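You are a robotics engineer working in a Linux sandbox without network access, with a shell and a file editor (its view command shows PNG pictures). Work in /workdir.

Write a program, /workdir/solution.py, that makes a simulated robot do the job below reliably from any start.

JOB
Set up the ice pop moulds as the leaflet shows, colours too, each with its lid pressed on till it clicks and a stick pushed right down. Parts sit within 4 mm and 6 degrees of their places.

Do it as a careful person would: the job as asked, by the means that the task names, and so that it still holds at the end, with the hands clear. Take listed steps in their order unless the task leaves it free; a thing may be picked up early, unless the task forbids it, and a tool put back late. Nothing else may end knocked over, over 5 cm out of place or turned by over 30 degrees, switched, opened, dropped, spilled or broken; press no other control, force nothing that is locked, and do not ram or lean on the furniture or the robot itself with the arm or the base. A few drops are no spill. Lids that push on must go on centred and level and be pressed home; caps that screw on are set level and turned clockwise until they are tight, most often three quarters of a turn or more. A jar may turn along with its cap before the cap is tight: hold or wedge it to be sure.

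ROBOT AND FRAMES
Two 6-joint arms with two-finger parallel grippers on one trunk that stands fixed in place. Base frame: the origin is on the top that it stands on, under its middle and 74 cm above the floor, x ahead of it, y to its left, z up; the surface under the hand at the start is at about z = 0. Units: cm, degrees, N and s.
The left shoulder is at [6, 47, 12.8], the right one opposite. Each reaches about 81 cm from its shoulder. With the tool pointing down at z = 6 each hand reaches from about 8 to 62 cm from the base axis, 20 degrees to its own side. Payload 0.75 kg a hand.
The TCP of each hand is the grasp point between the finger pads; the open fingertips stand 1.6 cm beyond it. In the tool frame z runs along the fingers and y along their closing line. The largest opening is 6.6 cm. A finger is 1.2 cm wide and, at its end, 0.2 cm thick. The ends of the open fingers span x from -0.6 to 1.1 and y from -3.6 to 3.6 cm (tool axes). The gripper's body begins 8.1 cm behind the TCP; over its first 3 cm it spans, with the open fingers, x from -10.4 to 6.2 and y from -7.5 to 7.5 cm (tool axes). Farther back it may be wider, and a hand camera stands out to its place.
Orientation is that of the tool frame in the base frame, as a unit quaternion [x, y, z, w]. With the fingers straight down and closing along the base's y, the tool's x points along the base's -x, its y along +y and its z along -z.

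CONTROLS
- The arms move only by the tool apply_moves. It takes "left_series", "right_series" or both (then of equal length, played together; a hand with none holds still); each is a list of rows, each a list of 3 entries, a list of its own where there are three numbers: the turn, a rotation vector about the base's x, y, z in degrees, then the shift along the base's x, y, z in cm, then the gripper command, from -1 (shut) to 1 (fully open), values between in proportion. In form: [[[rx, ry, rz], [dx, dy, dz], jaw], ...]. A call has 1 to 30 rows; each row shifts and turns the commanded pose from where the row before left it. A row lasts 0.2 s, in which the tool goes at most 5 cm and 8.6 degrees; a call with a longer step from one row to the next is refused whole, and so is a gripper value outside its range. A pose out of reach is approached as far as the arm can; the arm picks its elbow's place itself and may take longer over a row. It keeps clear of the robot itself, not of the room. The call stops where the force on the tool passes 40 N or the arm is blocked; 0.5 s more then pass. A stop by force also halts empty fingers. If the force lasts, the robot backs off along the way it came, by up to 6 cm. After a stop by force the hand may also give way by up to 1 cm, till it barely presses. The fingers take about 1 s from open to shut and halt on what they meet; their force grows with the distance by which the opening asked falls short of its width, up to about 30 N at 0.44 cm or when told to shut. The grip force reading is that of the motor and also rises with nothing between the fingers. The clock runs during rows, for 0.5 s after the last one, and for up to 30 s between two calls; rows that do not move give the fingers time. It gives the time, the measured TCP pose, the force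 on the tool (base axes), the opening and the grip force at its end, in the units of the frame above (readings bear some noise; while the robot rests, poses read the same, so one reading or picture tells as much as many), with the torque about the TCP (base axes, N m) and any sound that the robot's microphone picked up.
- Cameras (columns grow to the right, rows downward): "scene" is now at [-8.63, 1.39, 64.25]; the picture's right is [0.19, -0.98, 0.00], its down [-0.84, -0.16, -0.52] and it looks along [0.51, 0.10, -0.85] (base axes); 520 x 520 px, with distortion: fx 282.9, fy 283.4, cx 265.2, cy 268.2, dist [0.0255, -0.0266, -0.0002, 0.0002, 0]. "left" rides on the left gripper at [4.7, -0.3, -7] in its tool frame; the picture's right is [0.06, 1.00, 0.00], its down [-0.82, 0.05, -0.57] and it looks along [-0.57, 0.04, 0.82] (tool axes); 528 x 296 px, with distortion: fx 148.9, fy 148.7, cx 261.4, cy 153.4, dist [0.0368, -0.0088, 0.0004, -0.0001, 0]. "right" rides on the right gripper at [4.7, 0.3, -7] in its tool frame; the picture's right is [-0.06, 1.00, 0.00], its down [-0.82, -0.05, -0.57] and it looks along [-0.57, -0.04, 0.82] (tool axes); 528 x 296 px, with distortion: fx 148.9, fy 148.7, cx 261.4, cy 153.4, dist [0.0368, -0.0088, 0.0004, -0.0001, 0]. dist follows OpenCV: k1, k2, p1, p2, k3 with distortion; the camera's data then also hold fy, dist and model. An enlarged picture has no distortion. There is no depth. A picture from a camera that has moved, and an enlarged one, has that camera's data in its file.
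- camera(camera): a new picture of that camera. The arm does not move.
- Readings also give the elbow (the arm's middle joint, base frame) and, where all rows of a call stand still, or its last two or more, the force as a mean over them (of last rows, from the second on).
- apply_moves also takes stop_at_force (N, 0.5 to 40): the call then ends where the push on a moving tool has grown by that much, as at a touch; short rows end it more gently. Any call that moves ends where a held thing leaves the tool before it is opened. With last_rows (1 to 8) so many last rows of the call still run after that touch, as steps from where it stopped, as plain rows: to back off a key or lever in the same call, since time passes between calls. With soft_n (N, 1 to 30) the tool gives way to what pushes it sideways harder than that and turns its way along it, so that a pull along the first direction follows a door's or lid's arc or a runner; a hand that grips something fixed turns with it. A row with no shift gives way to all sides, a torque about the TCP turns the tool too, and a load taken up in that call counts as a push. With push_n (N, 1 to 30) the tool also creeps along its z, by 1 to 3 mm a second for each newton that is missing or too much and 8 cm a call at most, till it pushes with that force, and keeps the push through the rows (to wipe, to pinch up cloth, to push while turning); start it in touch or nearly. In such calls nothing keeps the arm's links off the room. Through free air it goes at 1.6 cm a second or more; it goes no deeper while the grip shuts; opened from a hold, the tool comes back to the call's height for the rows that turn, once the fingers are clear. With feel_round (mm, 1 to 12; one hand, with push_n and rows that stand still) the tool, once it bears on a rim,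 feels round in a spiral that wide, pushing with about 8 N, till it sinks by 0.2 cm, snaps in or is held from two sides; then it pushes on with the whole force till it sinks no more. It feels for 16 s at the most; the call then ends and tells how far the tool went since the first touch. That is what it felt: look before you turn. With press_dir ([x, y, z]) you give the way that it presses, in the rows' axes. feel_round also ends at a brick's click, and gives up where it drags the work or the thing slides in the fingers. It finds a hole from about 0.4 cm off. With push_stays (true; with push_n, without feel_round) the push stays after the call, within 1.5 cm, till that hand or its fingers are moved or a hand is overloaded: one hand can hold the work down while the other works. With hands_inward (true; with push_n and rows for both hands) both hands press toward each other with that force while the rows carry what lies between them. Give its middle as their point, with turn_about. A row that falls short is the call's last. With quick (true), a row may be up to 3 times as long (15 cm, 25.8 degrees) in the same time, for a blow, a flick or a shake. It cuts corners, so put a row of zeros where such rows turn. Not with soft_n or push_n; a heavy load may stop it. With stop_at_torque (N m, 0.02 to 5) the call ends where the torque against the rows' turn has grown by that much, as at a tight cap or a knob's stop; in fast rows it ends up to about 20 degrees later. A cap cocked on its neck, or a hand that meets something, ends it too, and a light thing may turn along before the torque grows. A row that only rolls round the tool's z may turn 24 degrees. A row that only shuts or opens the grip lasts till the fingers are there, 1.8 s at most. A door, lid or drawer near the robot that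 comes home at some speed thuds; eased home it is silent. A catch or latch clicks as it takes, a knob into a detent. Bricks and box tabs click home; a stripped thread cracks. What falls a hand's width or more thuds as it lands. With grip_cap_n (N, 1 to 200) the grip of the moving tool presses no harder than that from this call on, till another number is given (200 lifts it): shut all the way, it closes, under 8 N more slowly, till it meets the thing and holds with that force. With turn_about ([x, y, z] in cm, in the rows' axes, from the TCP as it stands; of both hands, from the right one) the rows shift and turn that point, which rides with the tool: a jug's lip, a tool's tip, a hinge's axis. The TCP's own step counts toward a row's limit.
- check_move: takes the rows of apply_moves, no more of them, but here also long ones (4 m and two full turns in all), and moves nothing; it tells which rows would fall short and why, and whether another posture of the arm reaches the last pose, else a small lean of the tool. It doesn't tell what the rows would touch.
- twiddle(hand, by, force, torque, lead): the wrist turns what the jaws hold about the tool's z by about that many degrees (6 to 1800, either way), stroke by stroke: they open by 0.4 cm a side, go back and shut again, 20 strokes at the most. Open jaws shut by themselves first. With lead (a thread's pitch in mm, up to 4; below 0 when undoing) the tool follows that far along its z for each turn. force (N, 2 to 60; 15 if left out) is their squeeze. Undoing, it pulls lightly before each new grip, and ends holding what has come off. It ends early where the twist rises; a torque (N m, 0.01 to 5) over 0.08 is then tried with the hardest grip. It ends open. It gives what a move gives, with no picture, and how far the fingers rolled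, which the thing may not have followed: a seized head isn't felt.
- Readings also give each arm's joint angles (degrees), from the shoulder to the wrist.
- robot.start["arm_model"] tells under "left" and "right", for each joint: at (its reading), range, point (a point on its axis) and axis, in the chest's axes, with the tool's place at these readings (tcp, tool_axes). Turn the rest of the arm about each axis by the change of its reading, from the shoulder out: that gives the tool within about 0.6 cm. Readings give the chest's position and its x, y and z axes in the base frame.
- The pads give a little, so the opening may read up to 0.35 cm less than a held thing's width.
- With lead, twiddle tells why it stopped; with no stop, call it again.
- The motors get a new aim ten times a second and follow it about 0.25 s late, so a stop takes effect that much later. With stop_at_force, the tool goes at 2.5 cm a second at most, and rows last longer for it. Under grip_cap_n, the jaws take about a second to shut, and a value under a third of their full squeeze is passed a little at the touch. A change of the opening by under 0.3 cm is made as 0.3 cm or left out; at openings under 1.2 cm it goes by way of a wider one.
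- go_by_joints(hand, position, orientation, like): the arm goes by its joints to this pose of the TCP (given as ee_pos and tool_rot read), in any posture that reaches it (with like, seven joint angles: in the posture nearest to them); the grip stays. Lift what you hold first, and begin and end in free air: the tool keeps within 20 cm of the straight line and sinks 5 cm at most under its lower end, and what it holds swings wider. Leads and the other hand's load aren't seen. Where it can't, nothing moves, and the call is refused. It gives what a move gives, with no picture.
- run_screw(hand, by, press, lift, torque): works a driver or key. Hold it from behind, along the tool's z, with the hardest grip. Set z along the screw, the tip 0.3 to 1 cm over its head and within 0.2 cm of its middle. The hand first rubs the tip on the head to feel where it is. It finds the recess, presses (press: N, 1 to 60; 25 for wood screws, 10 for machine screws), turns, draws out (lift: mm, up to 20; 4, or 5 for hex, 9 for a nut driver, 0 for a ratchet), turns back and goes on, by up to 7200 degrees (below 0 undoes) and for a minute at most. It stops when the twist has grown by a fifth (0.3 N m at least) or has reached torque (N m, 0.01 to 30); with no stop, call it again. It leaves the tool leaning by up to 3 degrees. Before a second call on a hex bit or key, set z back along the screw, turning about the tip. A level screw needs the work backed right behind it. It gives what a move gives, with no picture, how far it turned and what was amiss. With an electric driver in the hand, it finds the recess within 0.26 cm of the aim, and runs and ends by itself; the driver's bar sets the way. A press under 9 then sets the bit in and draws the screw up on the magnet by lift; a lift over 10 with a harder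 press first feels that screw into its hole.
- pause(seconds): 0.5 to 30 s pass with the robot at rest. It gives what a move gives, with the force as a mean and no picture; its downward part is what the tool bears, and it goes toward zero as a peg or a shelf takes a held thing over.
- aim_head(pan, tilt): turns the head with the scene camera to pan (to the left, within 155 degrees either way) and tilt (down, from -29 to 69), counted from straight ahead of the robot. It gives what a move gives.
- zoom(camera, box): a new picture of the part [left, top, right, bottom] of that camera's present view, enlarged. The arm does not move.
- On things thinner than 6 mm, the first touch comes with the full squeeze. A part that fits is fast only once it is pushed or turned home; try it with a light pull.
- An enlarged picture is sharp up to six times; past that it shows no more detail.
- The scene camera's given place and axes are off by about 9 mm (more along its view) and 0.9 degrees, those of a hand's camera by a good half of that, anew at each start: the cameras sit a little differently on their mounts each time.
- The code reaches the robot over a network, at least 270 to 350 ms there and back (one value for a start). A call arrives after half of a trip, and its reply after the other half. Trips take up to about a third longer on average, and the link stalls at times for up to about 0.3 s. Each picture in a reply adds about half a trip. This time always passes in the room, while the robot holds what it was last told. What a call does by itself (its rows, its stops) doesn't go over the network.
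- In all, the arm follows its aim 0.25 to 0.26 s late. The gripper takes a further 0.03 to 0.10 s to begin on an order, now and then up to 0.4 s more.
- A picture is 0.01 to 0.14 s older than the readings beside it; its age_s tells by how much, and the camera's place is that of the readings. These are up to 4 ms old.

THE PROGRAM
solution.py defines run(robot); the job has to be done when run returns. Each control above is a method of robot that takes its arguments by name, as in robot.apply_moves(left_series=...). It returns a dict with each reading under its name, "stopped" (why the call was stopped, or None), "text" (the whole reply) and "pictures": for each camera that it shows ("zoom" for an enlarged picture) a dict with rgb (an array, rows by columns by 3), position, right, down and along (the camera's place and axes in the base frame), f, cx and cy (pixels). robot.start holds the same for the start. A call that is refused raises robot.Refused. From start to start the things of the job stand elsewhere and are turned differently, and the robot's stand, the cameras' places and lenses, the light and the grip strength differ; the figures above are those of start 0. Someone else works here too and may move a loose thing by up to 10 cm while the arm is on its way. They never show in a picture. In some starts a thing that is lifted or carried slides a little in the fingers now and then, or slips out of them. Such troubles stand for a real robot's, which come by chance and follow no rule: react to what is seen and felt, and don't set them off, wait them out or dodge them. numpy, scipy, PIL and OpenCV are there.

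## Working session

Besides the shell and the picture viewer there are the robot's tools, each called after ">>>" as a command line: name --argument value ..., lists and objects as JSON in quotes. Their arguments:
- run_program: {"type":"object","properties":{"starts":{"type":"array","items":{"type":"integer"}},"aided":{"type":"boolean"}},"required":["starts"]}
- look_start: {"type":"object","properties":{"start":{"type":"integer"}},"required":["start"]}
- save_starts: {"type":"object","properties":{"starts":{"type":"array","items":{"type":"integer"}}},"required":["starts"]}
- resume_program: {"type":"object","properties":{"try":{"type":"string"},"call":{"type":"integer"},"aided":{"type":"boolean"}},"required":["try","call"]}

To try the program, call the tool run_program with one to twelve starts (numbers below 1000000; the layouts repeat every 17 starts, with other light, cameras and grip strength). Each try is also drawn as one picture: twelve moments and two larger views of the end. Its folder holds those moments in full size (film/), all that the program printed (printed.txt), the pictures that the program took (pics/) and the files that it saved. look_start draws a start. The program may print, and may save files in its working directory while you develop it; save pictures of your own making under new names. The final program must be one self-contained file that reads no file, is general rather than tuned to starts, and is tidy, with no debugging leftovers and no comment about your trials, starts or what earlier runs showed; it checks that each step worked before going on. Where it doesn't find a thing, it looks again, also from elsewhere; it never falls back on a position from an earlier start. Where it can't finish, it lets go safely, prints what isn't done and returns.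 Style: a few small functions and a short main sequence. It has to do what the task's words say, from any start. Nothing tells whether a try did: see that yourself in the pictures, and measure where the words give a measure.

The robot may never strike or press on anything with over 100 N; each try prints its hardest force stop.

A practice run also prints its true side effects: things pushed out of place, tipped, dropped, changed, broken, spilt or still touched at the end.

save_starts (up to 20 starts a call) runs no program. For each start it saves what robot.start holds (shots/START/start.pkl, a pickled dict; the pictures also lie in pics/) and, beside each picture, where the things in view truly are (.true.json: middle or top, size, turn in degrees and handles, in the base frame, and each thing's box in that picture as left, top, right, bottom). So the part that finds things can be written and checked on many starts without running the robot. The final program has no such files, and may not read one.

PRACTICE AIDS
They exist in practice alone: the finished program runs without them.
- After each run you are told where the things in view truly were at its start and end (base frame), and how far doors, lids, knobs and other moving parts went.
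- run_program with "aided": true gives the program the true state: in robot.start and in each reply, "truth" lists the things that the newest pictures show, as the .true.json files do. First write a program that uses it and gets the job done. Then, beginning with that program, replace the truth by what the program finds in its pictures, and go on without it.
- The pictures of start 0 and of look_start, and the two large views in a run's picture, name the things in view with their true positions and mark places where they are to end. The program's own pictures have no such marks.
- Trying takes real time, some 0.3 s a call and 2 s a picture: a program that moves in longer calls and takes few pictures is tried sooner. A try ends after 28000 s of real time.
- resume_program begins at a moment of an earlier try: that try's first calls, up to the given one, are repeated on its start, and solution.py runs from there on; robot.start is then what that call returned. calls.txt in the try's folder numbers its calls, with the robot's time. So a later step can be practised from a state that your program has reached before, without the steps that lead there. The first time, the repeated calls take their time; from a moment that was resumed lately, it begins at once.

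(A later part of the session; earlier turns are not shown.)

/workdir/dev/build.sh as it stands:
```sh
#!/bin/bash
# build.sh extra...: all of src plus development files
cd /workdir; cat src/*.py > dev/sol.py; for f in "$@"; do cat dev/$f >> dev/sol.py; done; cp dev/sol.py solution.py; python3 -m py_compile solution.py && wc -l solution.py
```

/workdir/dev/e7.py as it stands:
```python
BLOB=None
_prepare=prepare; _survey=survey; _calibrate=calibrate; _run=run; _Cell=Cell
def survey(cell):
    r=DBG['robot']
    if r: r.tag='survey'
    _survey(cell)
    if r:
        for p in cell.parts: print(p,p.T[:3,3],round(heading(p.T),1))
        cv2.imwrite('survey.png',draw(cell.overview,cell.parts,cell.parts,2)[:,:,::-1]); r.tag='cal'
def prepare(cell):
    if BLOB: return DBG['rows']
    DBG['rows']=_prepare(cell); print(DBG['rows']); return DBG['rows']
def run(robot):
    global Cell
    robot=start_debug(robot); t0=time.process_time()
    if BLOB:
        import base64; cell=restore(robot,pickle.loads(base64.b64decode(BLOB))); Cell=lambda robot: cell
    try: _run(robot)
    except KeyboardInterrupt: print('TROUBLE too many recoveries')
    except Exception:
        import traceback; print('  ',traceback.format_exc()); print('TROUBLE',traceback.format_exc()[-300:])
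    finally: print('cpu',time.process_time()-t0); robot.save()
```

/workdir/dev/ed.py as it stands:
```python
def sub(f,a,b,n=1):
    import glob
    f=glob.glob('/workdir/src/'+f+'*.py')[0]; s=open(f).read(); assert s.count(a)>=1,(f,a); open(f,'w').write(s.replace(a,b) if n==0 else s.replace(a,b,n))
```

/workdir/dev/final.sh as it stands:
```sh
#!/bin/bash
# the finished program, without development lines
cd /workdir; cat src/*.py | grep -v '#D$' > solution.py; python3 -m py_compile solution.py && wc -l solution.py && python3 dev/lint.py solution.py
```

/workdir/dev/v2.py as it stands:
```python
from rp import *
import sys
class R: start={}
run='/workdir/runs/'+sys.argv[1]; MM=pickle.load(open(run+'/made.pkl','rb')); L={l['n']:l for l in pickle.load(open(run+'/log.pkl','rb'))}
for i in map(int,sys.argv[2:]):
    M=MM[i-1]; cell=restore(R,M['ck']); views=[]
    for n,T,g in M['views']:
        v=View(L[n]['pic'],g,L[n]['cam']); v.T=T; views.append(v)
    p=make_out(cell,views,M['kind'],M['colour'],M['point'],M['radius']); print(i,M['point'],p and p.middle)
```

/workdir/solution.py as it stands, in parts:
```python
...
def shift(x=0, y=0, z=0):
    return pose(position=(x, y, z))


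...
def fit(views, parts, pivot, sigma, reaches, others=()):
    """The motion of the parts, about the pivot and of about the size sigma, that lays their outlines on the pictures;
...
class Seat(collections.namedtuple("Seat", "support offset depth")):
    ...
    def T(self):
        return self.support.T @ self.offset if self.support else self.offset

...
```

```bash
cd /workdir/dev; cat > p.py <<'EOF'
from ed import sub
sub('i_', '''    fits = [fit([view], [part], shift(*part.middle), [0.1] * 3 + [0.7] * 3, (4, 3), cell.parts) for view in views]
''', '''    fits = [fit([view], [part], shift(*part.middle), [0.25] * 3 + [2] * 3, (12, 6, 3), cell.parts) for view in views]
''')
sub('i_', "share > 0.6 and borne", "share > LEAST_SHARE[kind] and borne")
sub('i_', '''Verdict = coll''', '''LEAST_SHARE = {"holder": 0.75, "mould": 0.6, "lid": 0.55, "stick": 0.6}  # of the outline that has to show
Verdict = coll''')
EOF
python3 p.py; ./build.sh dbg.py e7.py; python3 v2.py 038_start560 1 2 3 4 5;  python3 v2.py 037_start526 81 95; python3 v2.py 037_start531 1 2 18; python3 v2.py 038_start539 1; ./final.sh; grep -n "print(" ../solution.py
```

```text
1978 solution.py
   made out white lid 14 0.53 [-1.02 53.23  2.23] [-0.94  0.12  0.32] 0
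1 [ 3.8  57.67  1.5 ] None
   made out white lid 1 0.11 [11.11 74.61  1.81] [-0.01  0.97  0.25] 0
2 [11.22 74.71  1.5 ] None
   made out white lid 199 0.73 [ 15.   -59.32   1.11] [0.1  0.12 0.99] 0
3 [ 15.14 -58.99   1.5 ] [ 15.   -59.32   1.11]
   made out white lid 130 0.75 [ 14.84 -59.36   0.42] [ 0.08 -0.03  1.  ] 0
4 [ 15.19 -58.88   1.5 ] [ 14.75 -59.32   1.05]
   made out white lid 171 0.77 [ 14.95 -59.38   0.51] [-0.03 -0.04  1.  ] 0
5 [ 14.62 -58.72   1.5 ] [ 14.98 -59.34   1.05]
   made out white lid 50 0.73 [16.03 49.52  4.11] [-0.71 -0.7  -0.1 ] 0
81 [20.05 51.04  1.5 ] None
   made out white lid 57 0.74 [15.84 49.44  4.21] [-0.72 -0.62 -0.3 ] 0
95 [18.73 50.71  1.5 ] None
   made out blue holder 195 0.66 [30.32  4.08  4.46] [-0.01 -0.   -1.  ] 0
1 [36.85  3.73  2.  ] None
   made out blue holder 676 0.96 [23.62  4.86  6.29] [ 0. -0.  1.] 0
2 [23.77  4.8   2.  ] [23.62  4.86  6.29]
   made out blue holder 132 0.58 [27.08  4.48  6.28] [ 0.01 -0.    1.  ] 0
18 [36.77  3.88  2.  ] None
   made out white lid 144 0.64 [ 24.88 -18.12   1.14] [ 0.83  0.15 -0.53] 0
1 [ 24.71 -18.06   1.5 ] [ 24.88 -18.12   1.14]
1821 solution.py
unused local length in prism
unused local width in prism
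unused local radius in prism
unused local centre in prism
unused local x in stick_solid
unused local face in stick_solid
unused local least in blobs
unused local middles in blobs
unused local kind in all
unused local placed in all
unused local part in forget
unused local colour in resting
unused local middle in resting
unused local pixels in match
unused local cell in missing
unused local y in balls
unused local wrist in balls
unused local arm in clearance
unused local ignore in clearance
unused local opening in clearance
unused local grid in load_clearance
unused local other in leeway
unused local places in leeway
unused local arm in locate_eye
unused local support in seats
unused local offsets in seats
unused local depth in seats
unused local seat in stopovers
unused local width in relay
unused local others in way_out
unused local cell in slide_in
unused local cell in drop_on_pins
unused local back in circle
unused local x in circle
unused local y in circle
unused local middles in silhouettes
unused local colour in rough_poses
unused local point_at in trace
unused local space in trace
unused local strength in read_leaflet
unused globals ['FLOOR', 'run']
1725:            print(f"Trying again: {trouble}.")
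1807:    print(f"Not done: {', '.join(left)}." if left else "Done: six moulds stand in the holder with lids and sticks.")
1819:        print(f"Giving up: {trouble}.")
```

```bash
cd /workdir/dev; grep -n "LEAST_SHARE\|> 0.99" ../src/i_job.py; cat > p.py <<'EOF'
from ed import sub
sub('i_', 'part.T[2, 2] > 0.99 and part.T[2, 3] < 0.3', 'part.T[2, 2] > 0.97 and part.T[2, 3] < 0.3')
EOF
python3 p.py; ./build.sh dbg.py e7.py; python3 v2.py 038_start560 3 4; ./final.sh | head -1; cd ..; cp -r src bak/src_039; grep -n "#" solution.py | grep -v "^[0-9]*:# ---" ; grep -nE "open\(|pickle|truth|imwrite|DBG|start [0-9]" solution.py; awk 'length>120' solution.py | wc -l; md5sum solution.py
```

```text
5:LEAST_SHARE = {"holder": 0.75, "mould": 0.6, "lid": 0.55, "stick": 0.6}  # of the outline that has to show
74:    return part if score > 40 and share > LEAST_SHARE[kind] and borne and not known else None
88:    if kind != "stick" and part.T[2, 2] > 0.99 and part.T[2, 3] < 0.3:
1978 solution.py
   made out white lid 199 0.73 [ 15.   -59.32   1.11] [0.1  0.12 0.99] 0
3 [ 15.14 -58.99   1.5 ] [ 14.9  -59.45   1.05]
   made out white lid 130 0.75 [ 14.84 -59.36   0.42] [ 0.08 -0.03  1.  ] 0
4 [ 15.19 -58.88   1.5 ] [ 14.75 -59.32   1.05]
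1821 solution.py
211:OPPONENTS = np.float32([[0.33, 2, 0.8], [0.33, -2, 0.8], [0.33, 0, -1.6]])  # brightness, red - green, yellow - blue
324:    if colour in COLOURS:  # the moulds are glossy and take on the tints of what is round them
359:    play = 2 if parts[0].kind == "row" else 1  # its sticks lean a little, each in its own way
451:        self.mishaps = Trouble, robot.Refused, ValueError, cv2.error  # the last two: a picture that allows no fit
516:    if guesses[0].kind == "row":  # it also fits fairly well one stick farther along
539:    if colour == "wood":  # thin, and lighter than the table's grain
954:# how far out from the shoulder, at what turn of the waist, and the hand's own turn and lean
1017:CLASPS = {"holder": [], "mould": [(0, 2.26, 2.2, 0.7), (90, 4.17, 2.2, 0.7)],  # turn, width, height, depth
1020:SEATS = {"holder": ("stand", [shift(z=SHOULDER)], 1.1),  # support, places on it, depth
1053:    leans = range(-45, 46 if kind == "stick" else 61, 5)  # beyond these the hand's camera misses the seat
1057:        hiding = max(-lean, 0) / 15  # leaning back, the fingers hide the part
1189:    shoved = part.kind == "stick"  # it clings to the table, so the fingers start behind it
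1210:    if not leg.arm and part.kind == "stick" and not part.stands:  # its two ends are alike
1224:        cell.parts = [p for p in cell.parts if not (p in parts and p.astray)]  # they may have been misjudged
1390:    if arm.held.kind == "mould":  # it mirrors the holder, so it is measured beside it
1463:    if part.kind == "lid":  # its click has been heard
1517:LEAST_SHARE = {"holder": 0.75, "mould": 0.6, "lid": 0.55, "stick": 0.6}  # of the outline that has to show
1595:    if kind == "stick" and part.T[2, 2] > 0.97 and not part.depth:  # only the rack holds it upright
1597:    if kind == "stick" and not part.stands:  # it rests on a face or on an edge
0
a2f6c0b09057dbf4a817a8bb540f527b  solution.pyException ignored on flushing sys.stdout:
BrokenPipeError: [Errno 32] Broken pipe
```

```bash
cd /workdir; sed -n '/finding what has gone astray/,/after a mishap/p' solution.py
```

```text
# ---------------------------------------------------------------- finding what has gone astray

ANY_WAY = Rotation.random(2400, random_state=0).as_matrix()
SIDES = [(-60, 25), (60, 25), (0, -10), (-60, -25), (60, -25), (0, 25), (-30, 45), (30, 45), (0, 55), (0, -30)]
LEAST_SHARE = {"holder": 0.75, "mould": 0.6, "lid": 0.55, "stick": 0.6}  # of the outline that has to show
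Verdict = collections.namedtuple("Verdict", "score share part")


def circle(cell, point, distance):
    """Takes the nearest hand that gets there to up to three sides of the point; gives its arm at each."""
    back = shift(distance / 2 - 9, 0, -distance)
    for arm in sorted(cell.arms, key=lambda arm: norm(point - arm.shoulder)):
        x, y, _ = point - arm.shoulder
        poses = [pointing(point, np.degrees(np.arctan2(y, x)) + yaw, lean) @ back for yaw, lean in SIDES]
        goals = [arm.solve(T) for T in poses if arm.reaches(T)]
        goals = [q for q in goals if clearance(cell, arm, [q], opening=6.6)[0] > 2][:3]
        if len(goals) > 1:
            for goal in goals:
                arm.opening = 6.6
                travel(cell, arm, goal)
                yield arm
            return


def silhouettes(cell, views, guesses, radius):
    """The guesses, each shifted to where the pictures show its silhouette best, the best first."""
    middle = guesses[0].middle
    sums, weights, totals = 0.02 * middle, 0.02 * np.eye(3), 0
    for view in views:
        eye = view.T[:3, 3]
        scores, pixels = scan(view, guesses, radius * view.focal[0] / norm(middle - eye), cell.parts)
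        rays = view.rays(pixels)
        across = (np.eye(3) - rays[:, :, None] * rays[:, None]) * ramp(scores, 0, 200)[:, None, None]
        sums, weights, totals = sums + across @ eye, weights + across, totals + scores
    middles = np.linalg.solve(weights, sums[..., None])[..., 0]
    return [centred(guesses[i], middles[i]) for i in np.argsort(-totals)]


def judge(cell, views, part, sigma, reaches):
    """Fits the part to all pictures; gives how much of its outline they then bear out, that share, and the part."""
    part = part.at(fit(views, [part], shift(*part.middle), sigma, reaches, cell.parts).motion @ part.T)
    fits = [fit([view], [part], shift(*part.middle), [0.25] * 3 + [2] * 3, (12, 6, 3), cell.parts) for view in views]
    count, visible = sum(f.count for f in fits), sum(f.visible for f in fits)
    sunk = max(0, -distances(corners(part), [p for p in cell.parts if p.kind == "rack"] * (not part.depth)).min() - 0.3)
    return Verdict(count * (count / (visible + 1)) ** 2 * np.exp(-sunk), count / (visible + 1), part)


def rough_poses(cell, views, kind, colour, point, radius):
    """The poses near the point in which the part's silhouette fits best, and those in a free seat there."""
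    shape = SHAPES["fallen lid" if kind == "lid" else kind]
    for rotations, within in ((ANY_WAY[:300], radius), (ANY_WAY, 2.5)):
        guesses = [centred(Part(kind, colour, pose(R), shape), point) for R in rotations]
        guesses = silhouettes(cell, views, guesses, within)[:16]
        point = np.median([p.middle for p in guesses[:5]], axis=0)
    for seat in seats(cell, kind):
        if not occupant(cell, kind, seat) and norm(put(seat.T, shape.middle)[:2] - point[:2]) < 4:
            heights = np.arange(0, seat.depth, 1.5)
            guesses += [Part(kind, colour, shift(z=z) @ seat.T, shape, seat.depth) for z in heights]
    return guesses


def make_out(cell, views, kind, colour, point, radius):
    """The part near the point in whatever pose the pictures show; None if they show none."""
    guesses = rough_poses(cell, views, kind, colour, point, radius)
    verdicts = [judge(cell, views, p, [0.5] * 3 + [3 if p.depth else 8] * 3, (14, 9, 5, 4)) for p in guesses]
    best = [v.part for v in sorted(verdicts, key=lambda v: -v.score)[:3]]
    turned = [centred(p.at(p.T @ T), p.middle) for p in best for T in (np.eye(4), turn("x", 180))]
    verdicts = [judge(cell, views, p, [0.3] * 3 + [4] * 3, (9, 5, 4)) for p in turned]
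    score, share, part = max(verdicts, key=lambda v: v.score)
    part = at_rest(cell, part)
    known = any(norm(p.middle - part.middle) < 1.5 for p in cell.all(kind))
    borne = distances(np.linspace(corners(part), part.middle, 9).reshape(-1, 3), cell.parts).min() < 1.2
    return part if score > 40 and share > LEAST_SHARE[kind] and borne and not known else None


def at_rest(cell, part):
    """The part that has been made out, corrected by the ways in which it can lie."""
    kind = part.kind
    if kind == "stick" and part.T[2, 2] < 0:
        part = centred(part.at(part.T @ turn("x", 180)), part.middle)
    depths = [s.depth for s in seats(cell, kind) if part.stands and norm((s.T - part.T)[:2, 3]) < 1.5]
    part.depth = max(depths, default=0)
    if kind == "stick" and part.T[2, 2] > 0.97 and not part.depth:  # only the rack holds it upright
        part.T[2, 3] = RACK_FLOOR
    if kind == "stick" and not part.stands:  # it rests on a face or on an edge
        part.T = part.T @ turn("z", 45 - (np.degrees(np.arctan2(part.T[2, 0], part.T[2, 1])) + 45) % 90)
    if kind != "stick" and part.T[2, 2] > 0.97 and part.T[2, 3] < 0.3:
        return Part(kind, part.colour, upright(part.T))
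    part.shape, part.astray = SHAPES[kind], True
    return part


def trace(cell, kind, colour, point_at):
    """The part at which a line, given as its point at each height, comes down; looked at from close by."""
    line = np.array([point_at(z) for z in np.arange(14, 0, -0.5)])
    line = line[np.argmax(distances(line, cell.parts) < 2):]
    margin = SHAPES[kind].radius + 2
    space = (line[:, None] + margin * np.r_[np.eye(3), -np.eye(3)]).reshape(-1, 3)
    views = [arm.look(space) for arm in circle(cell, line[0], max(14, 1.7 * margin))]
    return make_out(cell, views, kind, colour, line[0], norm(line[0] - line[-1]) + 3) if views else None


def examine(cell, whole, kind, colour, pixel, _):
    """The part that shows at the pixel, however it lies and on whatever; or None."""
    return trace(cell, kind, colour, functools.partial(whole.ground, pixel))


def look_below(cell, lost):
    """Looks for a part, if it is missing, under the place where it was last known to be."""
    if any(entry[:2] == (lost.kind, lost.colour) for entry in missing(cell)):
        part = trace(cell, lost.kind, lost.colour, lambda z: [*lost.middle[:2], z])
        cell.parts += [part] if part else []


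def find(cell, whole):
    """Looks for what is missing in a picture that has just been taken."""
    for kind, colour, number in sorted(missing(cell), key=lambda entry: entry[0] in HOLDS):
        search(cell, whole, kind, colour, number, examine if kind in HOLDS else identify)
    unpack_row(cell)


def search_spots(cell):
    """Places all over the table, first those round which most is hidden from the scene camera."""
    spots = [spot for spot in np.mgrid[14:60:15, -63:64:18, 1:2].reshape(3, -1).T if on_table(cell, spot)]
    area, screens = np.mgrid[-8:9:2, -8:9:2, 0:1].reshape(3, -1).T, cell.fixtures[1:] + cell.assembly()
    return sorted(spots, key=lambda spot: -hidden(cell.overview.T[:3, 3], spot + area, screens).sum())


def look_around(cell):
    """Searches from elsewhere, with the head turned and with the hands' cameras, for what has not been found."""
    pan, tilt = cell.readings["head pan, tilt"]
    for aside in (30, -30) if missing(cell) else ():
        cell.robot.aim_head(pan=pan + aside, tilt=tilt)
        try:
            find(cell, cell.scene())
        finally:
            cell.robot.aim_head(pan=pan, tilt=tilt)
            cell.scene()
    stops = (arm for spot in search_spots(cell) for arm in itertools.islice(circle(cell, spot, 20), 1))
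    while missing(cell) and (arm := next(stops, None)):
        find(cell, arm.look())


def follow_rack(cell, rack):
    """Finds the rack again by its sticks; while a stick is missing, any slot is taken to hold one."""
    sticks = {min(RACK_SLOTS, key=lambda x: norm(put(rack.T, [x, 0, 0]) - p.T[:3, 3])): p for p in racked(cell)}
    cell.parts = [p for p in cell.parts if p not in racked(cell)]
    row = sticks and Part("row", "wood", rack.T, row_shape(sticks))
    if row and not still_there(cell, row, 0.7):
        follow_group(cell, row, [rack], 6 * len(sticks) - 6)
    for x in RACK_SLOTS if len(sticks) + len(cell.all("stick")) < 6 else list(sticks):
        cell.parts.append(sticks.get(x, Part("stick", "wood", None)))
        cell.parts[-1].T = rack.T @ shift(x, 0, RACK_FLOOR)


def take_stock(cell):
    """Follows the stand and the rack, forgets the loose parts that are not where they were, and looks for them."""
    follow_assembly(cell)
    for rack in cell.all("rack") if len(cell.all("stick", True)) < 6 else ():
        follow_rack(cell, rack)
    cell.parts = [p for p in cell.parts if p.kind not in HOLDS or p.seat or still_there(cell, p)]
    find(cell, cell.overview)
    for _, part, _ in cell.tried[-1:]:
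        look_below(cell, part)
    look_around(cell)


# ---------------------------------------------------------------- after a mishap
```

>>> run_program --starts '[600,601,602,603,604,605,606,607,608,609,610,611]'

```text
start 600: the program ran to its end; ended at 1183 s after 653 calls; force stops 0; side effects: none; picture: runs/039_start600/film.png
truly, at the start (base frame, cm): ice pop mould stand middle [31.2, 5.9, 3.1], turned -91.0 degrees; mould holder middle [46.9, 4.1, 1.2], turned -92.0 degrees; pink ice pop mould middle [9.1, 32.6, 3.6], turned 139.0 degrees; yellow ice pop mould middle [16.2, 18.8, 3.6], turned 17.0 degrees; green ice pop mould middle [30.2, 29.4, 3.6], turned -87.0 degrees; green ice pop mould middle [44.8, 35.9, 3.6], turned -83.0 degrees; pink ice pop mould middle [43.1, 48.0, 3.6], turned -99.0 degrees; yellow ice pop mould middle [39.0, 26.1, 3.6], turned 50.0 degrees; ice pop stick middle [40.3, -23.0, 6.3], turned -83.0 degrees; ice pop stick middle [41.0, -26.3, 6.3], turned -83.0 degrees; ice pop stick middle [41.4, -29.7, 6.3], turned -83.0 degrees; ice pop stick middle [41.6, -33.1, 6.3], turned -83.0 degrees; ice pop stick middle [42.2, -36.5, 6.3], turned -83.0 degrees; ice pop stick middle [42.6, -39.8, 6.3], turned -83.0 degrees; mould lid middle [12.7, -1.6, 1.1], turned 71.0 degrees; mould lid middle [17.3, -22.2, 1.1], turned -111.0 degrees
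truly, at the end (base frame, cm): ice pop mould stand middle [31.2, 5.9, 3.1], turned -91.0 degrees; mould holder middle [31.2, 5.9, 6.2], turned -90.0 degrees; pink ice pop mould middle [27.8, 5.8, 4.4], turned 90.0 degrees; yellow ice pop mould middle [34.6, 5.9, 4.4], turned 90.0 degrees; green ice pop mould middle [34.6, -1.1, 4.4], turned 90.0 degrees; green ice pop mould middle [27.9, 12.7, 4.4], turned -90.0 degrees; pink ice pop mould middle [34.8, 12.7, 4.4], turned -90.0 degrees; yellow ice pop mould middle [27.8, -0.8, 4.4], turned 89.0 degrees; ice pop stick middle [27.8, -0.8, 6.9], turned -92.0 degrees; ice pop stick middle [34.5, -1.1, 6.9], turned -91.0 degrees; ice pop stick middle [27.7, 5.8, 6.9], turned -90.0 degrees; ice pop stick middle [34.6, 5.8, 6.9], turned -91.0 degrees; ice pop stick middle [27.9, 12.7, 6.9], turned -90.0 degrees; ice pop stick middle [34.7, 12.8, 6.9], turned -90.0 degrees; mould lid middle [34.8, 12.7, 8.5], turned 90.0 degrees; mould lid middle [34.6, -1.1, 8.5], turned 90.0 degrees
Done: six moulds stand in the holder with lids and sticks.

start 601: the program ran to its end; ended at 1926 s after 1072 calls; force stops 0; side effects: none; picture: runs/039_start601/film.png
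truly, at the start (base frame, cm): ice pop mould stand middle [29.9, 18.8, 3.1], turned -131.0 degrees; mould holder middle [57.4, 9.2, 1.2], turned -10.0 degrees; pink ice pop mould middle [18.1, 65.8, 3.6], turned 25.0 degrees; yellow ice pop mould middle [23.8, 42.0, 3.6], turned 97.0 degrees; green ice pop mould middle [30.6, 43.8, 3.6], turned 126.0 degrees; green ice pop mould middle [37.7, 44.3, 3.6], turned -162.0 degrees; pink ice pop mould middle [31.9, 50.4, 3.6], turned -83.0 degrees; yellow ice pop mould middle [39.6, 37.6, 3.6], turned -10.0 degrees; ice pop stick middle [51.8, -4.5, 6.3], turned -96.0 degrees; ice pop stick middle [51.7, -7.9, 6.3], turned -96.0 degrees; ice pop stick middle [51.3, -11.2, 6.3], turned -96.0 degrees; ice pop stick middle [50.7, -14.6, 6.3], turned -96.0 degrees; ice pop stick middle [50.6, -18.0, 6.3], turned -96.0 degrees; ice pop stick middle [50.2, -21.4, 6.3], turned -96.0 degrees; mould lid middle [14.7, -5.5, 1.1], turned -108.0 degrees; mould lid middle [20.8, -9.5, 1.1], turned -116.0 degrees
truly, at the end (base frame, cm): ice pop mould stand middle [29.9, 18.8, 3.1], turned -131.0 degrees; mould holder middle [29.9, 18.9, 6.2], turned -131.0 degrees; pink ice pop mould middle [27.4, 21.0, 4.4], turned 49.0 degrees; yellow ice pop mould middle [22.8, 16.0, 4.4], turned 49.0 degrees; green ice pop mould middle [31.7, 26.3, 4.4], turned 49.0 degrees; green ice pop mould middle [28.0, 11.5, 4.4], turned -131.0 degrees; pink ice pop mould middle [36.9, 21.8, 4.4], turned -131.0 degrees; yellow ice pop mould middle [32.5, 16.5, 4.4], turned 49.0 degrees; ice pop stick middle [28.0, 11.4, 6.9], turned -130.0 degrees; ice pop stick middle [22.8, 16.0, 6.9], turned -130.0 degrees; ice pop stick middle [32.5, 16.5, 6.9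], turned -131.0 degrees; ice pop stick middle [27.3, 21.0, 6.9], turned 48.0 degrees; ice pop stick middle [36.8, 21.8, 6.9], turned -131.0 degrees; ice pop stick middle [31.7, 26.3, 6.9], turned -131.0 degrees; mould lid middle [31.7, 26.3, 8.5], turned -131.0 degrees; mould lid middle [27.4, 21.0, 8.5], turned 49.0 degrees
Trying again: the white lid does not go into its place.
Trying again: the wood stick does not go into its place.
Done: six moulds stand in the holder with lids and sticks.

start 602: the program ran to its end; ended at 1260 s after 683 calls; force stops 0; side effects: none; picture: runs/039_start602/film.png
truly, at the start (base frame, cm): ice pop mould stand middle [22.9, -4.8, 3.1], turned -62.0 degrees; mould holder middle [53.6, -7.6, 1.2], turned 14.0 degrees; pink ice pop mould middle [26.6, 29.8, 3.6], turned 10.0 degrees; yellow ice pop mould middle [34.4, 14.2, 3.6], turned 86.0 degrees; green ice pop mould middle [24.0, 17.4, 3.6], turned -62.0 degrees; green ice pop mould middle [37.2, 24.8, 3.6], turned 169.0 degrees; pink ice pop mould middle [42.3, 31.5, 3.6], turned 123.0 degrees; yellow ice pop mould middle [42.6, 10.3, 3.6], turned -61.0 degrees; ice pop stick middle [58.2, -21.9, 6.3], turned -114.0 degrees; ice pop stick middle [57.0, -25.1, 6.3], turned -114.0 degrees; ice pop stick middle [55.7, -28.2, 6.3], turned -114.0 degrees; ice pop stick middle [54.1, -31.3, 6.3], turned -114.0 degrees; ice pop stick middle [52.9, -34.5, 6.3], turned -114.0 degrees; ice pop stick middle [51.6, -37.6, 6.3], turned -114.0 degrees; mould lid middle [27.4, -26.1, 1.1], turned -109.0 degrees; mould lid middle [19.7, -32.8, 1.1], turned -96.0 degrees
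truly, at the end (base frame, cm): ice pop mould stand middle [22.9, -4.8, 3.1], turned -62.0 degrees; mould holder middle [22.8, -4.8, 6.2], turned 118.0 degrees; pink ice pop mould middle [22.6, 2.7, 4.4], turned -62.0 degrees; yellow ice pop mould middle [25.9, -3.2, 4.4], turned -62.0 degrees; green ice pop mould middle [16.7, -0.5, 4.4], turned -62.0 degrees; green ice pop mould middle [29.0, -9.2, 4.4], turned 118.0 degrees; pink ice pop mould middle [19.8, -6.6, 4.4], turned -62.0 degrees; yellow ice pop mould middle [23.1, -12.4, 4.4], turned -62.0 degrees; ice pop stick middle [23.2, -12.3, 6.9], turned -62.0 degrees; ice pop stick middle [19.8, -6.5, 6.9], turned 119.0 degrees; ice pop stick middle [29.0, -9.3, 6.9], turned 119.0 degrees; ice pop stick middle [16.7, -0.6, 6.9], turned -62.0 degrees; ice pop stick middle [25.9, -3.2, 6.9], turned 119.0 degrees; ice pop stick middle [22.5, 2.7, 6.9], turned -62.0 degrees; mould lid middle [25.9, -3.2, 8.5], turned 119.0 degrees; mould lid middle [23.1, -12.4, 8.5], turned -62.0 degrees
Trying again: the blue holder has slipped out of the fingers.
Trying again: the fingers did not get hold of the white lid.
Trying again: the wood stick has slipped out of the fingers.
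Done: six moulds stand in the holder with lids and sticks.

start 603: the program ran to its end; ended at 1051 s after 572 calls; force stops 0; side effects: none; picture: runs/039_start603/film.png
truly, at the start (base frame, cm): ice pop mould stand middle [19.9, 4.3, 3.1], turned -127.0 degrees; mould holder middle [48.0, 7.8, 1.2], turned -109.0 degrees; pink ice pop mould middle [10.7, 32.0, 3.6], turned -63.0 degrees; yellow ice pop mould middle [18.4, 25.4, 3.6], turned 7.0 degrees; green ice pop mould middle [26.7, 27.1, 3.6], turned -10.0 degrees; green ice pop mould middle [27.9, 40.5, 3.6], turned -143.0 degrees; pink ice pop mould middle [21.8, 46.2, 3.6], turned 100.0 degrees; yellow ice pop mould middle [49.5, 26.6, 3.6], turned -109.0 degrees; ice pop stick middle [50.5, -11.9, 6.3], turned -71.0 degrees; ice pop stick middle [51.8, -15.1, 6.3], turned -71.0 degrees; ice pop stick middle [52.9, -18.3, 6.3], turned -71.0 degrees; ice pop stick middle [53.8, -21.6, 6.3], turned -71.0 degrees; ice pop stick middle [55.1, -24.7, 6.3], turned -71.0 degrees; ice pop stick middle [56.2, -27.9, 6.3], turned -71.0 degrees; mould lid middle [29.5, -18.5, 1.1], turned -91.0 degrees; mould lid middle [20.3, -26.5, 1.1], turned -111.0 degrees
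truly, at the end (base frame, cm): ice pop mould stand middle [19.9, 4.4, 3.1], turned -127.0 degrees; mould holder middle [19.8, 4.4, 6.2], turned -127.0 degrees; pink ice pop mould middle [26.6, 7.8, 4.4], turned -127.0 degrees; yellow ice pop mould middle [13.0, 0.8, 4.4], turned 53.0 degrees; green ice pop mould middle [18.5, -3.3, 4.4], turned 53.0 degrees; green ice pop mould middle [21.2, 12.0, 4.4], turned -127.0 degrees; pink ice pop mould middle [17.0, 6.4, 4.4], turned 54.0 degrees; yellow ice pop mould middle [22.5, 2.3, 4.4], turned -126.0 degrees; ice pop stick middle [18.4, -3.2, 6.9], turned -127.0 degrees; ice pop stick middle [13.0, 0.8, 6.9], turned -126.0 degrees; ice pop stick middle [26.6, 7.8, 6.9], turned -126.0 degrees; ice pop stick middle [21.2, 11.9, 6.9], turned -126.0 degrees; ice pop stick middle [17.0, 6.4, 6.9], turned -127.0 degrees; ice pop stick middle [22.5, 2.2, 6.9], turned -126.0 degrees; mould lid middle [26.6, 7.8, 8.5], turned -127.0 degrees; mould lid middle [13.0, 0.8, 8.5], turned -127.0 degrees
Done: six moulds stand in the holder with lids and sticks.

start 604: the program ran to its end; ended at 1364 s after 741 calls; force stops 0; side effects: none; picture: runs/039_start604/film.png
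truly, at the start (base frame, cm): ice pop mould stand middle [22.7, 9.8, 3.1], turned -151.0 degrees; mould holder middle [56.9, 9.4, 1.2], turned -19.0 degrees; pink ice pop mould middle [26.1, 60.4, 3.6], turned 91.0 degrees; yellow ice pop mould middle [15.4, 27.8, 3.6], turned -100.0 degrees; green ice pop mould middle [23.7, 31.0, 3.6], turned -74.0 degrees; green ice pop mould middle [34.9, 28.0, 3.6], turned 129.0 degrees; pink ice pop mould middle [27.0, 42.7, 3.6], turned -62.0 degrees; yellow ice pop mould middle [42.9, 36.4, 3.6], turned -78.0 degrees; ice pop stick middle [55.4, -5.9, 6.3], turned -82.0 degrees; ice pop stick middle [56.1, -9.2, 6.3], turned -82.0 degrees; ice pop stick middle [56.6, -12.6, 6.3], turned -82.0 degrees; ice pop stick middle [56.9, -16.0, 6.3], turned -82.0 degrees; ice pop stick middle [57.6, -19.3, 6.3], turned -82.0 degrees; ice pop stick middle [58.1, -22.7, 6.3], turned -82.0 degrees; mould lid middle [14.2, -8.7, 1.1], turned -72.0 degrees; mould lid middle [28.9, -20.9, 1.1], turned -103.0 degrees
truly, at the end (base frame, cm): ice pop mould stand middle [22.7, 9.8, 3.1], turned -151.0 degrees; mould holder middle [22.7, 9.8, 6.2], turned -151.0 degrees; pink ice pop mould middle [30.3, 10.2, 4.4], turned 31.0 degrees; yellow ice pop mould middle [15.1, 9.4, 4.4], turned -151.0 degrees; green ice pop mould middle [27.0, 16.1, 4.4], turned -151.0 degrees; green ice pop mould middle [18.4, 3.4, 4.4], turned 29.0 degrees; pink ice pop mould middle [21.0, 12.8, 4.4], turned -150.0 degrees; yellow ice pop mould middle [24.5, 7.0, 4.4], turned 30.0 degrees; ice pop stick middle [18.5, 3.4, 6.9], turned 29.0 degrees; ice pop stick middle [24.5, 7.0, 6.9], turned 29.0 degrees; ice pop stick middle [15.1, 9.4, 6.9], turned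 28.0 degrees; ice pop stick middle [21.0, 12.9, 6.9], turned -150.0 degrees; ice pop stick middle [27.0, 16.0, 6.9], turned -151.0 degrees; mould lid middle [27.0, 16.1, 8.5], turned -151.0 degrees; mould lid middle [24.5, 7.0, 8.5], turned -150.0 degrees; mould lid middle [18.4, 3.4, 8.5], turned -151.0 degrees
Trying again: the fingers did not get hold of the blue holder.
Trying again: the fingers did not get hold of the white lid.
Done: six moulds stand in the holder with lids and sticks.

start 605: the program ran to its end; ended at 1221 s after 636 calls; force stops 0; side effects: none; picture: runs/039_start605/film.png
truly, at the start (base frame, cm): ice pop mould stand middle [20.7, 7.2, 3.1], turned 44.0 degrees; mould holder middle [48.8, 10.0, 1.2], turned -90.0 degrees; pink ice pop mould middle [27.5, 44.7, 3.6], turned -105.0 degrees; yellow ice pop mould middle [25.6, 25.6, 3.6], turned -88.0 degrees; green ice pop mould middle [19.7, 38.3, 3.6], turned -70.0 degrees; green ice pop mould middle [30.6, 36.5, 3.6], turned 2.0 degrees; pink ice pop mould middle [41.2, 49.6, 3.6], turned -64.0 degrees; yellow ice pop mould middle [33.0, 26.1, 3.6], turned -173.0 degrees; ice pop stick middle [42.2, -7.6, 6.3], turned -56.0 degrees; ice pop stick middle [44.2, -10.3, 6.3], turned -56.0 degrees; ice pop stick middle [46.1, -13.2, 6.3], turned -56.0 degrees; ice pop stick middle [47.8, -16.1, 6.3], turned -56.0 degrees; ice pop stick middle [49.9, -18.8, 6.3], turned -56.0 degrees; ice pop stick middle [51.8, -21.6, 6.3], turned -56.0 degrees; mould lid middle [19.3, -12.5, 1.1], turned -122.0 degrees; mould lid middle [27.3, -24.3, 1.1], turned -82.0 degrees
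truly, at the end (base frame, cm): ice pop mould stand middle [20.7, 7.3, 3.1], turned 45.0 degrees; mould holder middle [20.7, 7.3, 6.2], turned -135.0 degrees; pink ice pop mould middle [18.3, 9.7, 4.4], turned -137.0 degrees; yellow ice pop mould middle [23.2, 4.9, 4.4], turned -135.0 degrees; green ice pop mould middle [23.3, 14.5, 4.4], turned -135.0 degrees; green ice pop mould middle [18.3, -0.1, 4.4], turned 45.0 degrees; pink ice pop mould middle [27.9, 9.7, 4.4], turned -135.0 degrees; yellow ice pop mould middle [13.5, 4.8, 4.4], turned -135.0 degrees; ice pop stick middle [18.2, 0.0, 6.9], turned 45.0 degrees; ice pop stick middle [13.5, 4.7, 6.9], turned -134.0 degrees; ice pop stick middle [23.2, 4.9, 6.9], turned -135.0 degrees; ice pop stick middle [18.2, 9.7, 6.9], turned -134.0 degrees; ice pop stick middle [27.8, 9.7, 6.9], turned -135.0 degrees; mould lid middle [23.3, 14.5, 8.5], turned -135.0 degrees; mould lid middle [18.3, 9.7, 8.5], turned 44.0 degrees; mould lid middle [18.3, -0.1, 8.5], turned -135.0 degrees
Trying again: the fingers did not get hold of the white lid.
Done: six moulds stand in the holder with lids and sticks.

start 606: the program ran to its end; ended at 1201 s after 665 calls; force stops 0; side effects: none; picture: runs/039_start606/film.png
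truly, at the start (base frame, cm): ice pop mould stand middle [28.2, 1.4, 3.1], turned -155.0 degrees; mould holder middle [60.5, -9.0, 1.2], turned 156.0 degrees; pink ice pop mould middle [14.5, 36.0, 3.6], turned 141.0 degrees; yellow ice pop mould middle [14.2, 18.0, 3.6], turned -91.0 degrees; green ice pop mould middle [23.1, 32.8, 3.6], turned 155.0 degrees; green ice pop mould middle [25.2, 18.4, 3.6], turned -112.0 degrees; pink ice pop mould middle [31.5, 36.9, 3.6], turned 37.0 degrees; yellow ice pop mould middle [40.7, 22.2, 3.6], turned -101.0 degrees; ice pop stick middle [49.7, -25.7, 6.3], turned -94.0 degrees; ice pop stick middle [49.8, -29.1, 6.3], turned -94.0 degrees; ice pop stick middle [49.5, -32.5, 6.3], turned -94.0 degrees; ice pop stick middle [49.1, -35.9, 6.3], turned -94.0 degrees; ice pop stick middle [49.1, -39.3, 6.3], turned -94.0 degrees; ice pop stick middle [48.9, -42.7, 6.3], turned -94.0 degrees; mould lid middle [22.2, -27.7, 1.1], turned 17.0 degrees; mould lid middle [28.0, -38.1, 1.1], turned -94.0 degrees
truly, at the end (base frame, cm): ice pop mould stand middle [28.1, 1.4, 3.1], turned -155.0 degrees; mould holder middle [28.1, 1.3, 6.2], turned -155.0 degrees; pink ice pop mould middle [26.6, 4.4, 4.4], turned -154.0 degrees; yellow ice pop mould middle [20.4, 1.4, 4.4], turned 25.0 degrees; green ice pop mould middle [32.8, 7.3, 4.4], turned -154.0 degrees; green ice pop mould middle [23.4, -4.8, 4.4], turned -155.0 degrees; pink ice pop mould middle [35.6, 1.2, 4.4], turned 25.0 degrees; yellow ice pop mould middle [29.5, -1.9, 4.4], turned -155.0 degrees; ice pop stick middle [23.3, -4.8, 6.9], turned -154.0 degrees; ice pop stick middle [20.3, 1.3, 6.9], turned -155.0 degrees; ice pop stick middle [29.5, -1.9, 6.9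], turned -155.0 degrees; ice pop stick middle [26.5, 4.4, 6.9], turned -154.0 degrees; ice pop stick middle [35.5, 1.3, 6.9], turned -154.0 degrees; ice pop stick middle [32.8, 7.3, 6.9], turned -154.0 degrees; mould lid middle [29.5, -1.9, 8.5], turned -155.0 degrees; mould lid middle [20.4, 1.4, 8.5], turned 25.0 degrees
Trying again: the fingers did not get hold of the white lid.
Done: six moulds stand in the holder with lids and sticks.

start 607: the program ran to its end; ended at 1304 s after 661 calls; force stops 0; side effects: none; picture: runs/039_start607/film.png
truly, at the start (base frame, cm): ice pop mould stand middle [18.5, 0.2, 3.1], turned -67.0 degrees; mould holder middle [41.7, 1.6, 1.2], turned -105.0 degrees; pink ice pop mould middle [30.1, 30.0, 3.6], turned 126.0 degrees; yellow ice pop mould middle [21.6, 23.7, 3.6], turned 150.0 degrees; green ice pop mould middle [36.1, 40.4, 3.6], turned 41.0 degrees; green ice pop mould middle [42.2, 30.3, 3.6], turned -48.0 degrees; pink ice pop mould middle [52.1, 32.9, 3.6], turned -31.0 degrees; yellow ice pop mould middle [34.7, 22.1, 3.6], turned 79.0 degrees; ice pop stick middle [50.6, -16.5, 6.3], turned -95.0 degrees; ice pop stick middle [50.6, -19.9, 6.3], turned -95.0 degrees; ice pop stick middle [50.3, -23.3, 6.3], turned -95.0 degrees; ice pop stick middle [49.7, -26.6, 6.3], turned -95.0 degrees; ice pop stick middle [49.7, -30.1, 6.3], turned -95.0 degrees; ice pop stick middle [49.3, -33.4, 6.3], turned -95.0 degrees; mould lid middle [21.6, -24.3, 1.1], turned -83.0 degrees; mould lid middle [28.5, -27.7, 1.1], turned -108.0 degrees
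truly, at the end (base frame, cm): ice pop mould stand middle [18.5, 0.2, 3.1], turned -67.0 degrees; mould holder middle [18.4, 0.2, 6.2], turned -67.0 degrees; pink ice pop mould middle [18.8, 7.8, 4.4], turned -67.0 degrees; yellow ice pop mould middle [17.9, -7.5, 4.4], turned -67.0 degrees; green ice pop mould middle [12.6, 5.3, 4.4], turned -67.0 degrees; green ice pop mould middle [24.1, -4.8, 4.4], turned 113.0 degrees; pink ice pop mould middle [15.2, -1.2, 4.4], turned -67.0 degrees; yellow ice pop mould middle [21.5, 1.4, 4.4], turned -67.0 degrees; ice pop stick middle [18.0, -7.6, 6.9], turned 113.0 degrees; ice pop stick middle [24.1, -4.9, 6.9], turned 112.0 degrees; ice pop stick middle [15.2, -1.2, 6.9], turned 112.0 degrees; ice pop stick middle [21.4, 1.3, 6.9], turned -67.0 degrees; ice pop stick middle [12.6, 5.3, 6.9], turned -68.0 degrees; ice pop stick middle [18.7, 7.8, 6.9], turned -66.0 degrees; mould lid middle [24.1, -4.8, 8.5], turned 112.0 degrees; mould lid middle [15.2, -1.2, 8.5], turned -68.0 degrees
Trying again: the wood stick has slipped out of the fingers.
Trying again: the wood stick has slipped out of the fingers.
Trying again: the wood stick has slipped out of the fingers.
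Done: six moulds stand in the holder with lids and sticks.

start 608: the program ran to its end; ended at 1179 s after 649 calls; force stops 0; side effects: none; picture: runs/039_start608/film.png
truly, at the start (base frame, cm): ice pop mould stand middle [21.3, 5.0, 3.1], turned -90.0 degrees; mould holder middle [45.1, -0.1, 1.2], turned 38.0 degrees; pink ice pop mould middle [0.1, 27.3, 3.6], turned 121.0 degrees; yellow ice pop mould middle [1.7, 13.9, 3.6], turned -11.0 degrees; green ice pop mould middle [7.0, 26.7, 3.6], turned -23.0 degrees; green ice pop mould middle [36.8, 17.1, 3.6], turned 129.0 degrees; pink ice pop mould middle [23.0, 38.9, 3.6], turned -156.0 degrees; yellow ice pop mould middle [23.9, 28.7, 3.6], turned 119.0 degrees; ice pop stick middle [42.8, -17.9, 6.3], turned -114.0 degrees; ice pop stick middle [41.7, -21.1, 6.3], turned -114.0 degrees; ice pop stick middle [40.3, -24.2, 6.3], turned -114.0 degrees; ice pop stick middle [38.6, -27.2, 6.3], turned -114.0 degrees; ice pop stick middle [37.5, -30.4, 6.3], turned -114.0 degrees; ice pop stick middle [36.1, -33.5, 6.3], turned -114.0 degrees; mould lid middle [5.7, -10.8, 1.1], turned 135.0 degrees; mould lid middle [23.1, -17.5, 1.1], turned -92.0 degrees
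truly, at the end (base frame, cm): ice pop mould stand middle [21.3, 5.0, 3.1], turned -90.0 degrees; mould holder middle [21.2, 5.0, 6.2], turned 90.0 degrees; pink ice pop mould middle [24.6, 11.8, 4.4], turned 90.0 degrees; yellow ice pop mould middle [24.7, 5.0, 4.4], turned 90.0 degrees; green ice pop mould middle [17.9, 11.8, 4.4], turned 90.0 degrees; green ice pop mould middle [24.7, -1.8, 4.4], turned 90.0 degrees; pink ice pop mould middle [17.9, 4.9, 4.4], turned -90.0 degrees; yellow ice pop mould middle [17.8, -1.8, 4.4], turned 90.0 degrees; ice pop stick middle [17.8, -1.8, 6.9], turned -90.0 degrees; ice pop stick middle [24.6, -1.8, 6.9], turned -90.0 degrees; ice pop stick middle [17.9, 4.9, 6.9], turned -91.0 degrees; ice pop stick middle [24.6, 4.9, 6.9], turned -90.0 degrees; ice pop stick middle [17.8, 11.8, 6.9], turned -91.0 degrees; ice pop stick middle [24.5, 11.8, 6.9], turned -90.0 degrees; mould lid middle [24.6, 11.8, 8.5], turned 90.0 degrees; mould lid middle [17.9, 11.8, 8.5], turned 89.0 degrees
Trying again: the yellow mould has slipped out of the fingers.
Trying again: the fingers did not get hold of the white lid.
Done: six moulds stand in the holder with lids and sticks.

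start 609: the program ran to its end; ended at 1140 s after 613 calls; force stops 0; side effects: none; picture: runs/039_start609/film.png
truly, at the start (base frame, cm): ice pop mould stand middle [25.6, 2.5, 3.1], turned -52.0 degrees; mould holder middle [55.5, -1.3, 1.2], turned 10.0 degrees; pink ice pop mould middle [21.4, 35.0, 3.6], turned 107.0 degrees; yellow ice pop mould middle [25.6, 24.3, 3.6], turned -50.0 degrees; green ice pop mould middle [27.8, 32.5, 3.6], turned -96.0 degrees; green ice pop mould middle [41.6, 36.3, 3.6], turned -88.0 degrees; pink ice pop mould middle [36.5, 46.5, 3.6], turned -136.0 degrees; yellow ice pop mould middle [31.7, 22.7, 3.6], turned -92.0 degrees; ice pop stick middle [47.8, -18.4, 6.3], turned -108.0 degrees; ice pop stick middle [47.0, -21.7, 6.3], turned -108.0 degrees; ice pop stick middle [46.0, -25.0, 6.3], turned -108.0 degrees; ice pop stick middle [44.7, -28.2, 6.3], turned -108.0 degrees; ice pop stick middle [43.9, -31.5, 6.3], turned -108.0 degrees; ice pop stick middle [42.9, -34.7, 6.3], turned -108.0 degrees; mould lid middle [28.0, -17.6, 1.1], turned 102.0 degrees; mould lid middle [21.7, -27.0, 1.1], turned -55.0 degrees
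truly, at the end (base frame, cm): ice pop mould stand middle [25.6, 2.4, 3.1], turned -52.0 degrees; mould holder middle [25.5, 2.4, 6.2], turned 128.0 degrees; pink ice pop mould middle [22.8, 0.2, 4.4], turned -52.0 degrees; yellow ice pop mould middle [28.3, 4.5, 4.4], turned 128.0 degrees; green ice pop mould middle [18.6, 5.6, 4.4], turned -52.0 degrees; green ice pop mould middle [32.4, -0.9, 4.4], turned 128.0 degrees; pink ice pop mould middle [23.9, 9.9, 4.4], turned 127.0 degrees; yellow ice pop mould middle [27.0, -5.2, 4.4], turned 128.0 degrees; ice pop stick middle [27.0, -5.2, 6.9], turned 128.0 degrees; ice pop stick middle [22.8, 0.2, 6.9], turned 128.0 degrees; ice pop stick middle [32.4, -0.8, 6.9], turned -52.0 degrees; ice pop stick middle [18.6, 5.7, 6.9], turned 128.0 degrees; ice pop stick middle [28.3, 4.5, 6.9], turned -51.0 degrees; ice pop stick middle [23.9, 9.8, 6.9], turned 126.0 degrees; mould lid middle [28.3, 4.5, 8.5], turned 128.0 degrees; mould lid middle [22.8, 0.2, 8.5], turned 128.0 degrees
Done: six moulds stand in the holder with lids and sticks.

start 610: the program ran to its end; ended at 1104 s after 596 calls; force stops 0; side effects: none; picture: runs/039_start610/film.png
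truly, at the start (base frame, cm): ice pop mould stand middle [23.0, 13.3, 3.1], turned -174.0 degrees; mould holder middle [48.5, 13.3, 1.2], turned -85.0 degrees; pink ice pop mould middle [23.3, 50.1, 3.6], turned -123.0 degrees; yellow ice pop mould middle [23.5, 27.8, 3.6], turned -62.0 degrees; green ice pop mould middle [24.2, 35.2, 3.6], turned 73.0 degrees; green ice pop mould middle [37.5, 41.0, 3.6], turned -24.0 degrees; pink ice pop mould middle [29.1, 53.5, 3.6], turned -82.0 degrees; yellow ice pop mould middle [39.7, 31.3, 3.6], turned 84.0 degrees; ice pop stick middle [46.8, -4.0, 6.3], turned -86.0 degrees; ice pop stick middle [47.3, -7.4, 6.3], turned -86.0 degrees; ice pop stick middle [47.5, -10.8, 6.3], turned -86.0 degrees; ice pop stick middle [47.5, -14.2, 6.3], turned -86.0 degrees; ice pop stick middle [47.9, -17.6, 6.3], turned -86.0 degrees; ice pop stick middle [48.2, -21.0, 6.3], turned -86.0 degrees; mould lid middle [24.1, -3.5, 1.1], turned 167.0 degrees; mould lid middle [39.9, -18.6, 1.1], turned -75.0 degrees
truly, at the end (base frame, cm): ice pop mould stand middle [23.0, 13.3, 3.1], turned -174.0 degrees; mould holder middle [23.0, 13.3, 6.2], turned -174.0 degrees; pink ice pop mould middle [22.6, 16.7, 4.4], turned -175.0 degrees; yellow ice pop mould middle [15.9, 16.0, 4.4], turned -174.0 degrees; green ice pop mould middle [29.3, 17.3, 4.4], turned 6.0 degrees; green ice pop mould middle [16.6, 9.2, 4.4], turned -174.0 degrees; pink ice pop mould middle [30.2, 10.6, 4.4], turned -175.0 degrees; yellow ice pop mould middle [23.4, 9.9, 4.4], turned -174.0 degrees; ice pop stick middle [22.5, 16.8, 6.9], turned 5.0 degrees; ice pop stick middle [16.6, 9.3, 6.9], turned 6.0 degrees; ice pop stick middle [23.4, 9.8, 6.9],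 turned 6.0 degrees; ice pop stick middle [15.9, 16.1, 6.9], turned 6.0 degrees; mould lid middle [29.3, 17.3, 8.5], turned -174.0 degrees; mould lid middle [23.4, 9.9, 8.5], turned 6.0 degrees; mould lid middle [16.6, 9.2, 8.5], turned 6.0 degrees; mould lid middle [15.9, 16.0, 8.5], turned 6.0 degrees
Trying again: the fingers did not get hold of the white lid.
Done: six moulds stand in the holder with lids and sticks.

start 611: the program ran to its end; ended at 1230 s after 648 calls; force stops 0; side effects: none; picture: runs/039_start611/film.png
truly, at the start (base frame, cm): ice pop mould stand middle [23.3, -2.7, 3.1], turned -6.0 degrees; mould holder middle [55.5, -20.7, 1.2], turned -60.0 degrees; pink ice pop mould middle [20.3, 17.7, 3.6], turned 163.0 degrees; yellow ice pop mould middle [33.2, 9.0, 3.6], turned -20.0 degrees; green ice pop mould middle [29.9, 14.9, 3.6], turned 163.0 degrees; green ice pop mould middle [43.1, 10.0, 3.6], turned 88.0 degrees; pink ice pop mould middle [31.2, 23.2, 3.6], turned 8.0 degrees; yellow ice pop mould middle [36.8, -14.2, 3.6], turned -3.0 degrees; ice pop stick middle [49.9, -38.6, 6.3], turned -81.0 degrees; ice pop stick middle [50.7, -41.9, 6.3], turned -81.0 degrees; ice pop stick middle [51.2, -45.3, 6.3], turned -81.0 degrees; ice pop stick middle [51.5, -48.7, 6.3], turned -81.0 degrees; ice pop stick middle [52.3, -52.0, 6.3], turned -81.0 degrees; ice pop stick middle [52.9, -55.3, 6.3], turned -81.0 degrees; mould lid middle [35.7, -28.0, 1.1], turned -108.0 degrees; mould lid middle [29.8, -46.3, 1.1], turned -62.0 degrees
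truly, at the end (base frame, cm): ice pop mould stand middle [23.3, -2.7, 3.1], turned -6.0 degrees; mould holder middle [23.3, -2.7, 6.2], turned -6.0 degrees; pink ice pop mould middle [17.0, 1.5, 4.4], turned 174.0 degrees; yellow ice pop mould middle [23.7, 0.6, 4.4], turned -6.0 degrees; green ice pop mould middle [16.3, -5.5, 4.4], turned -6.0 degrees; green ice pop mould middle [30.4, 0.0, 4.4], turned 174.0 degrees; pink ice pop mould middle [22.8, -6.2, 4.4], turned 174.0 degrees; yellow ice pop mould middle [29.6, -6.9, 4.4], turned -6.0 degrees; ice pop stick middle [16.4, -5.6, 6.9], turned -6.0 degrees; ice pop stick middle [22.7, -6.3, 6.9], turned -6.0 degrees; ice pop stick middle [16.9, 1.5, 6.9], turned -6.0 degrees; ice pop stick middle [23.7, 0.6, 6.9], turned 174.0 degrees; mould lid middle [17.0, 1.5, 8.5], turned 174.0 degrees; mould lid middle [29.6, -6.9, 8.5], turned -6.0 degrees; mould lid middle [16.3, -5.5, 8.5], turned -6.0 degrees; mould lid middle [30.4, 0.0, 8.5], turned -6.0 degrees
Trying again: the fingers did not get hold of the white lid.
Done: six moulds stand in the holder with lids and sticks.
```

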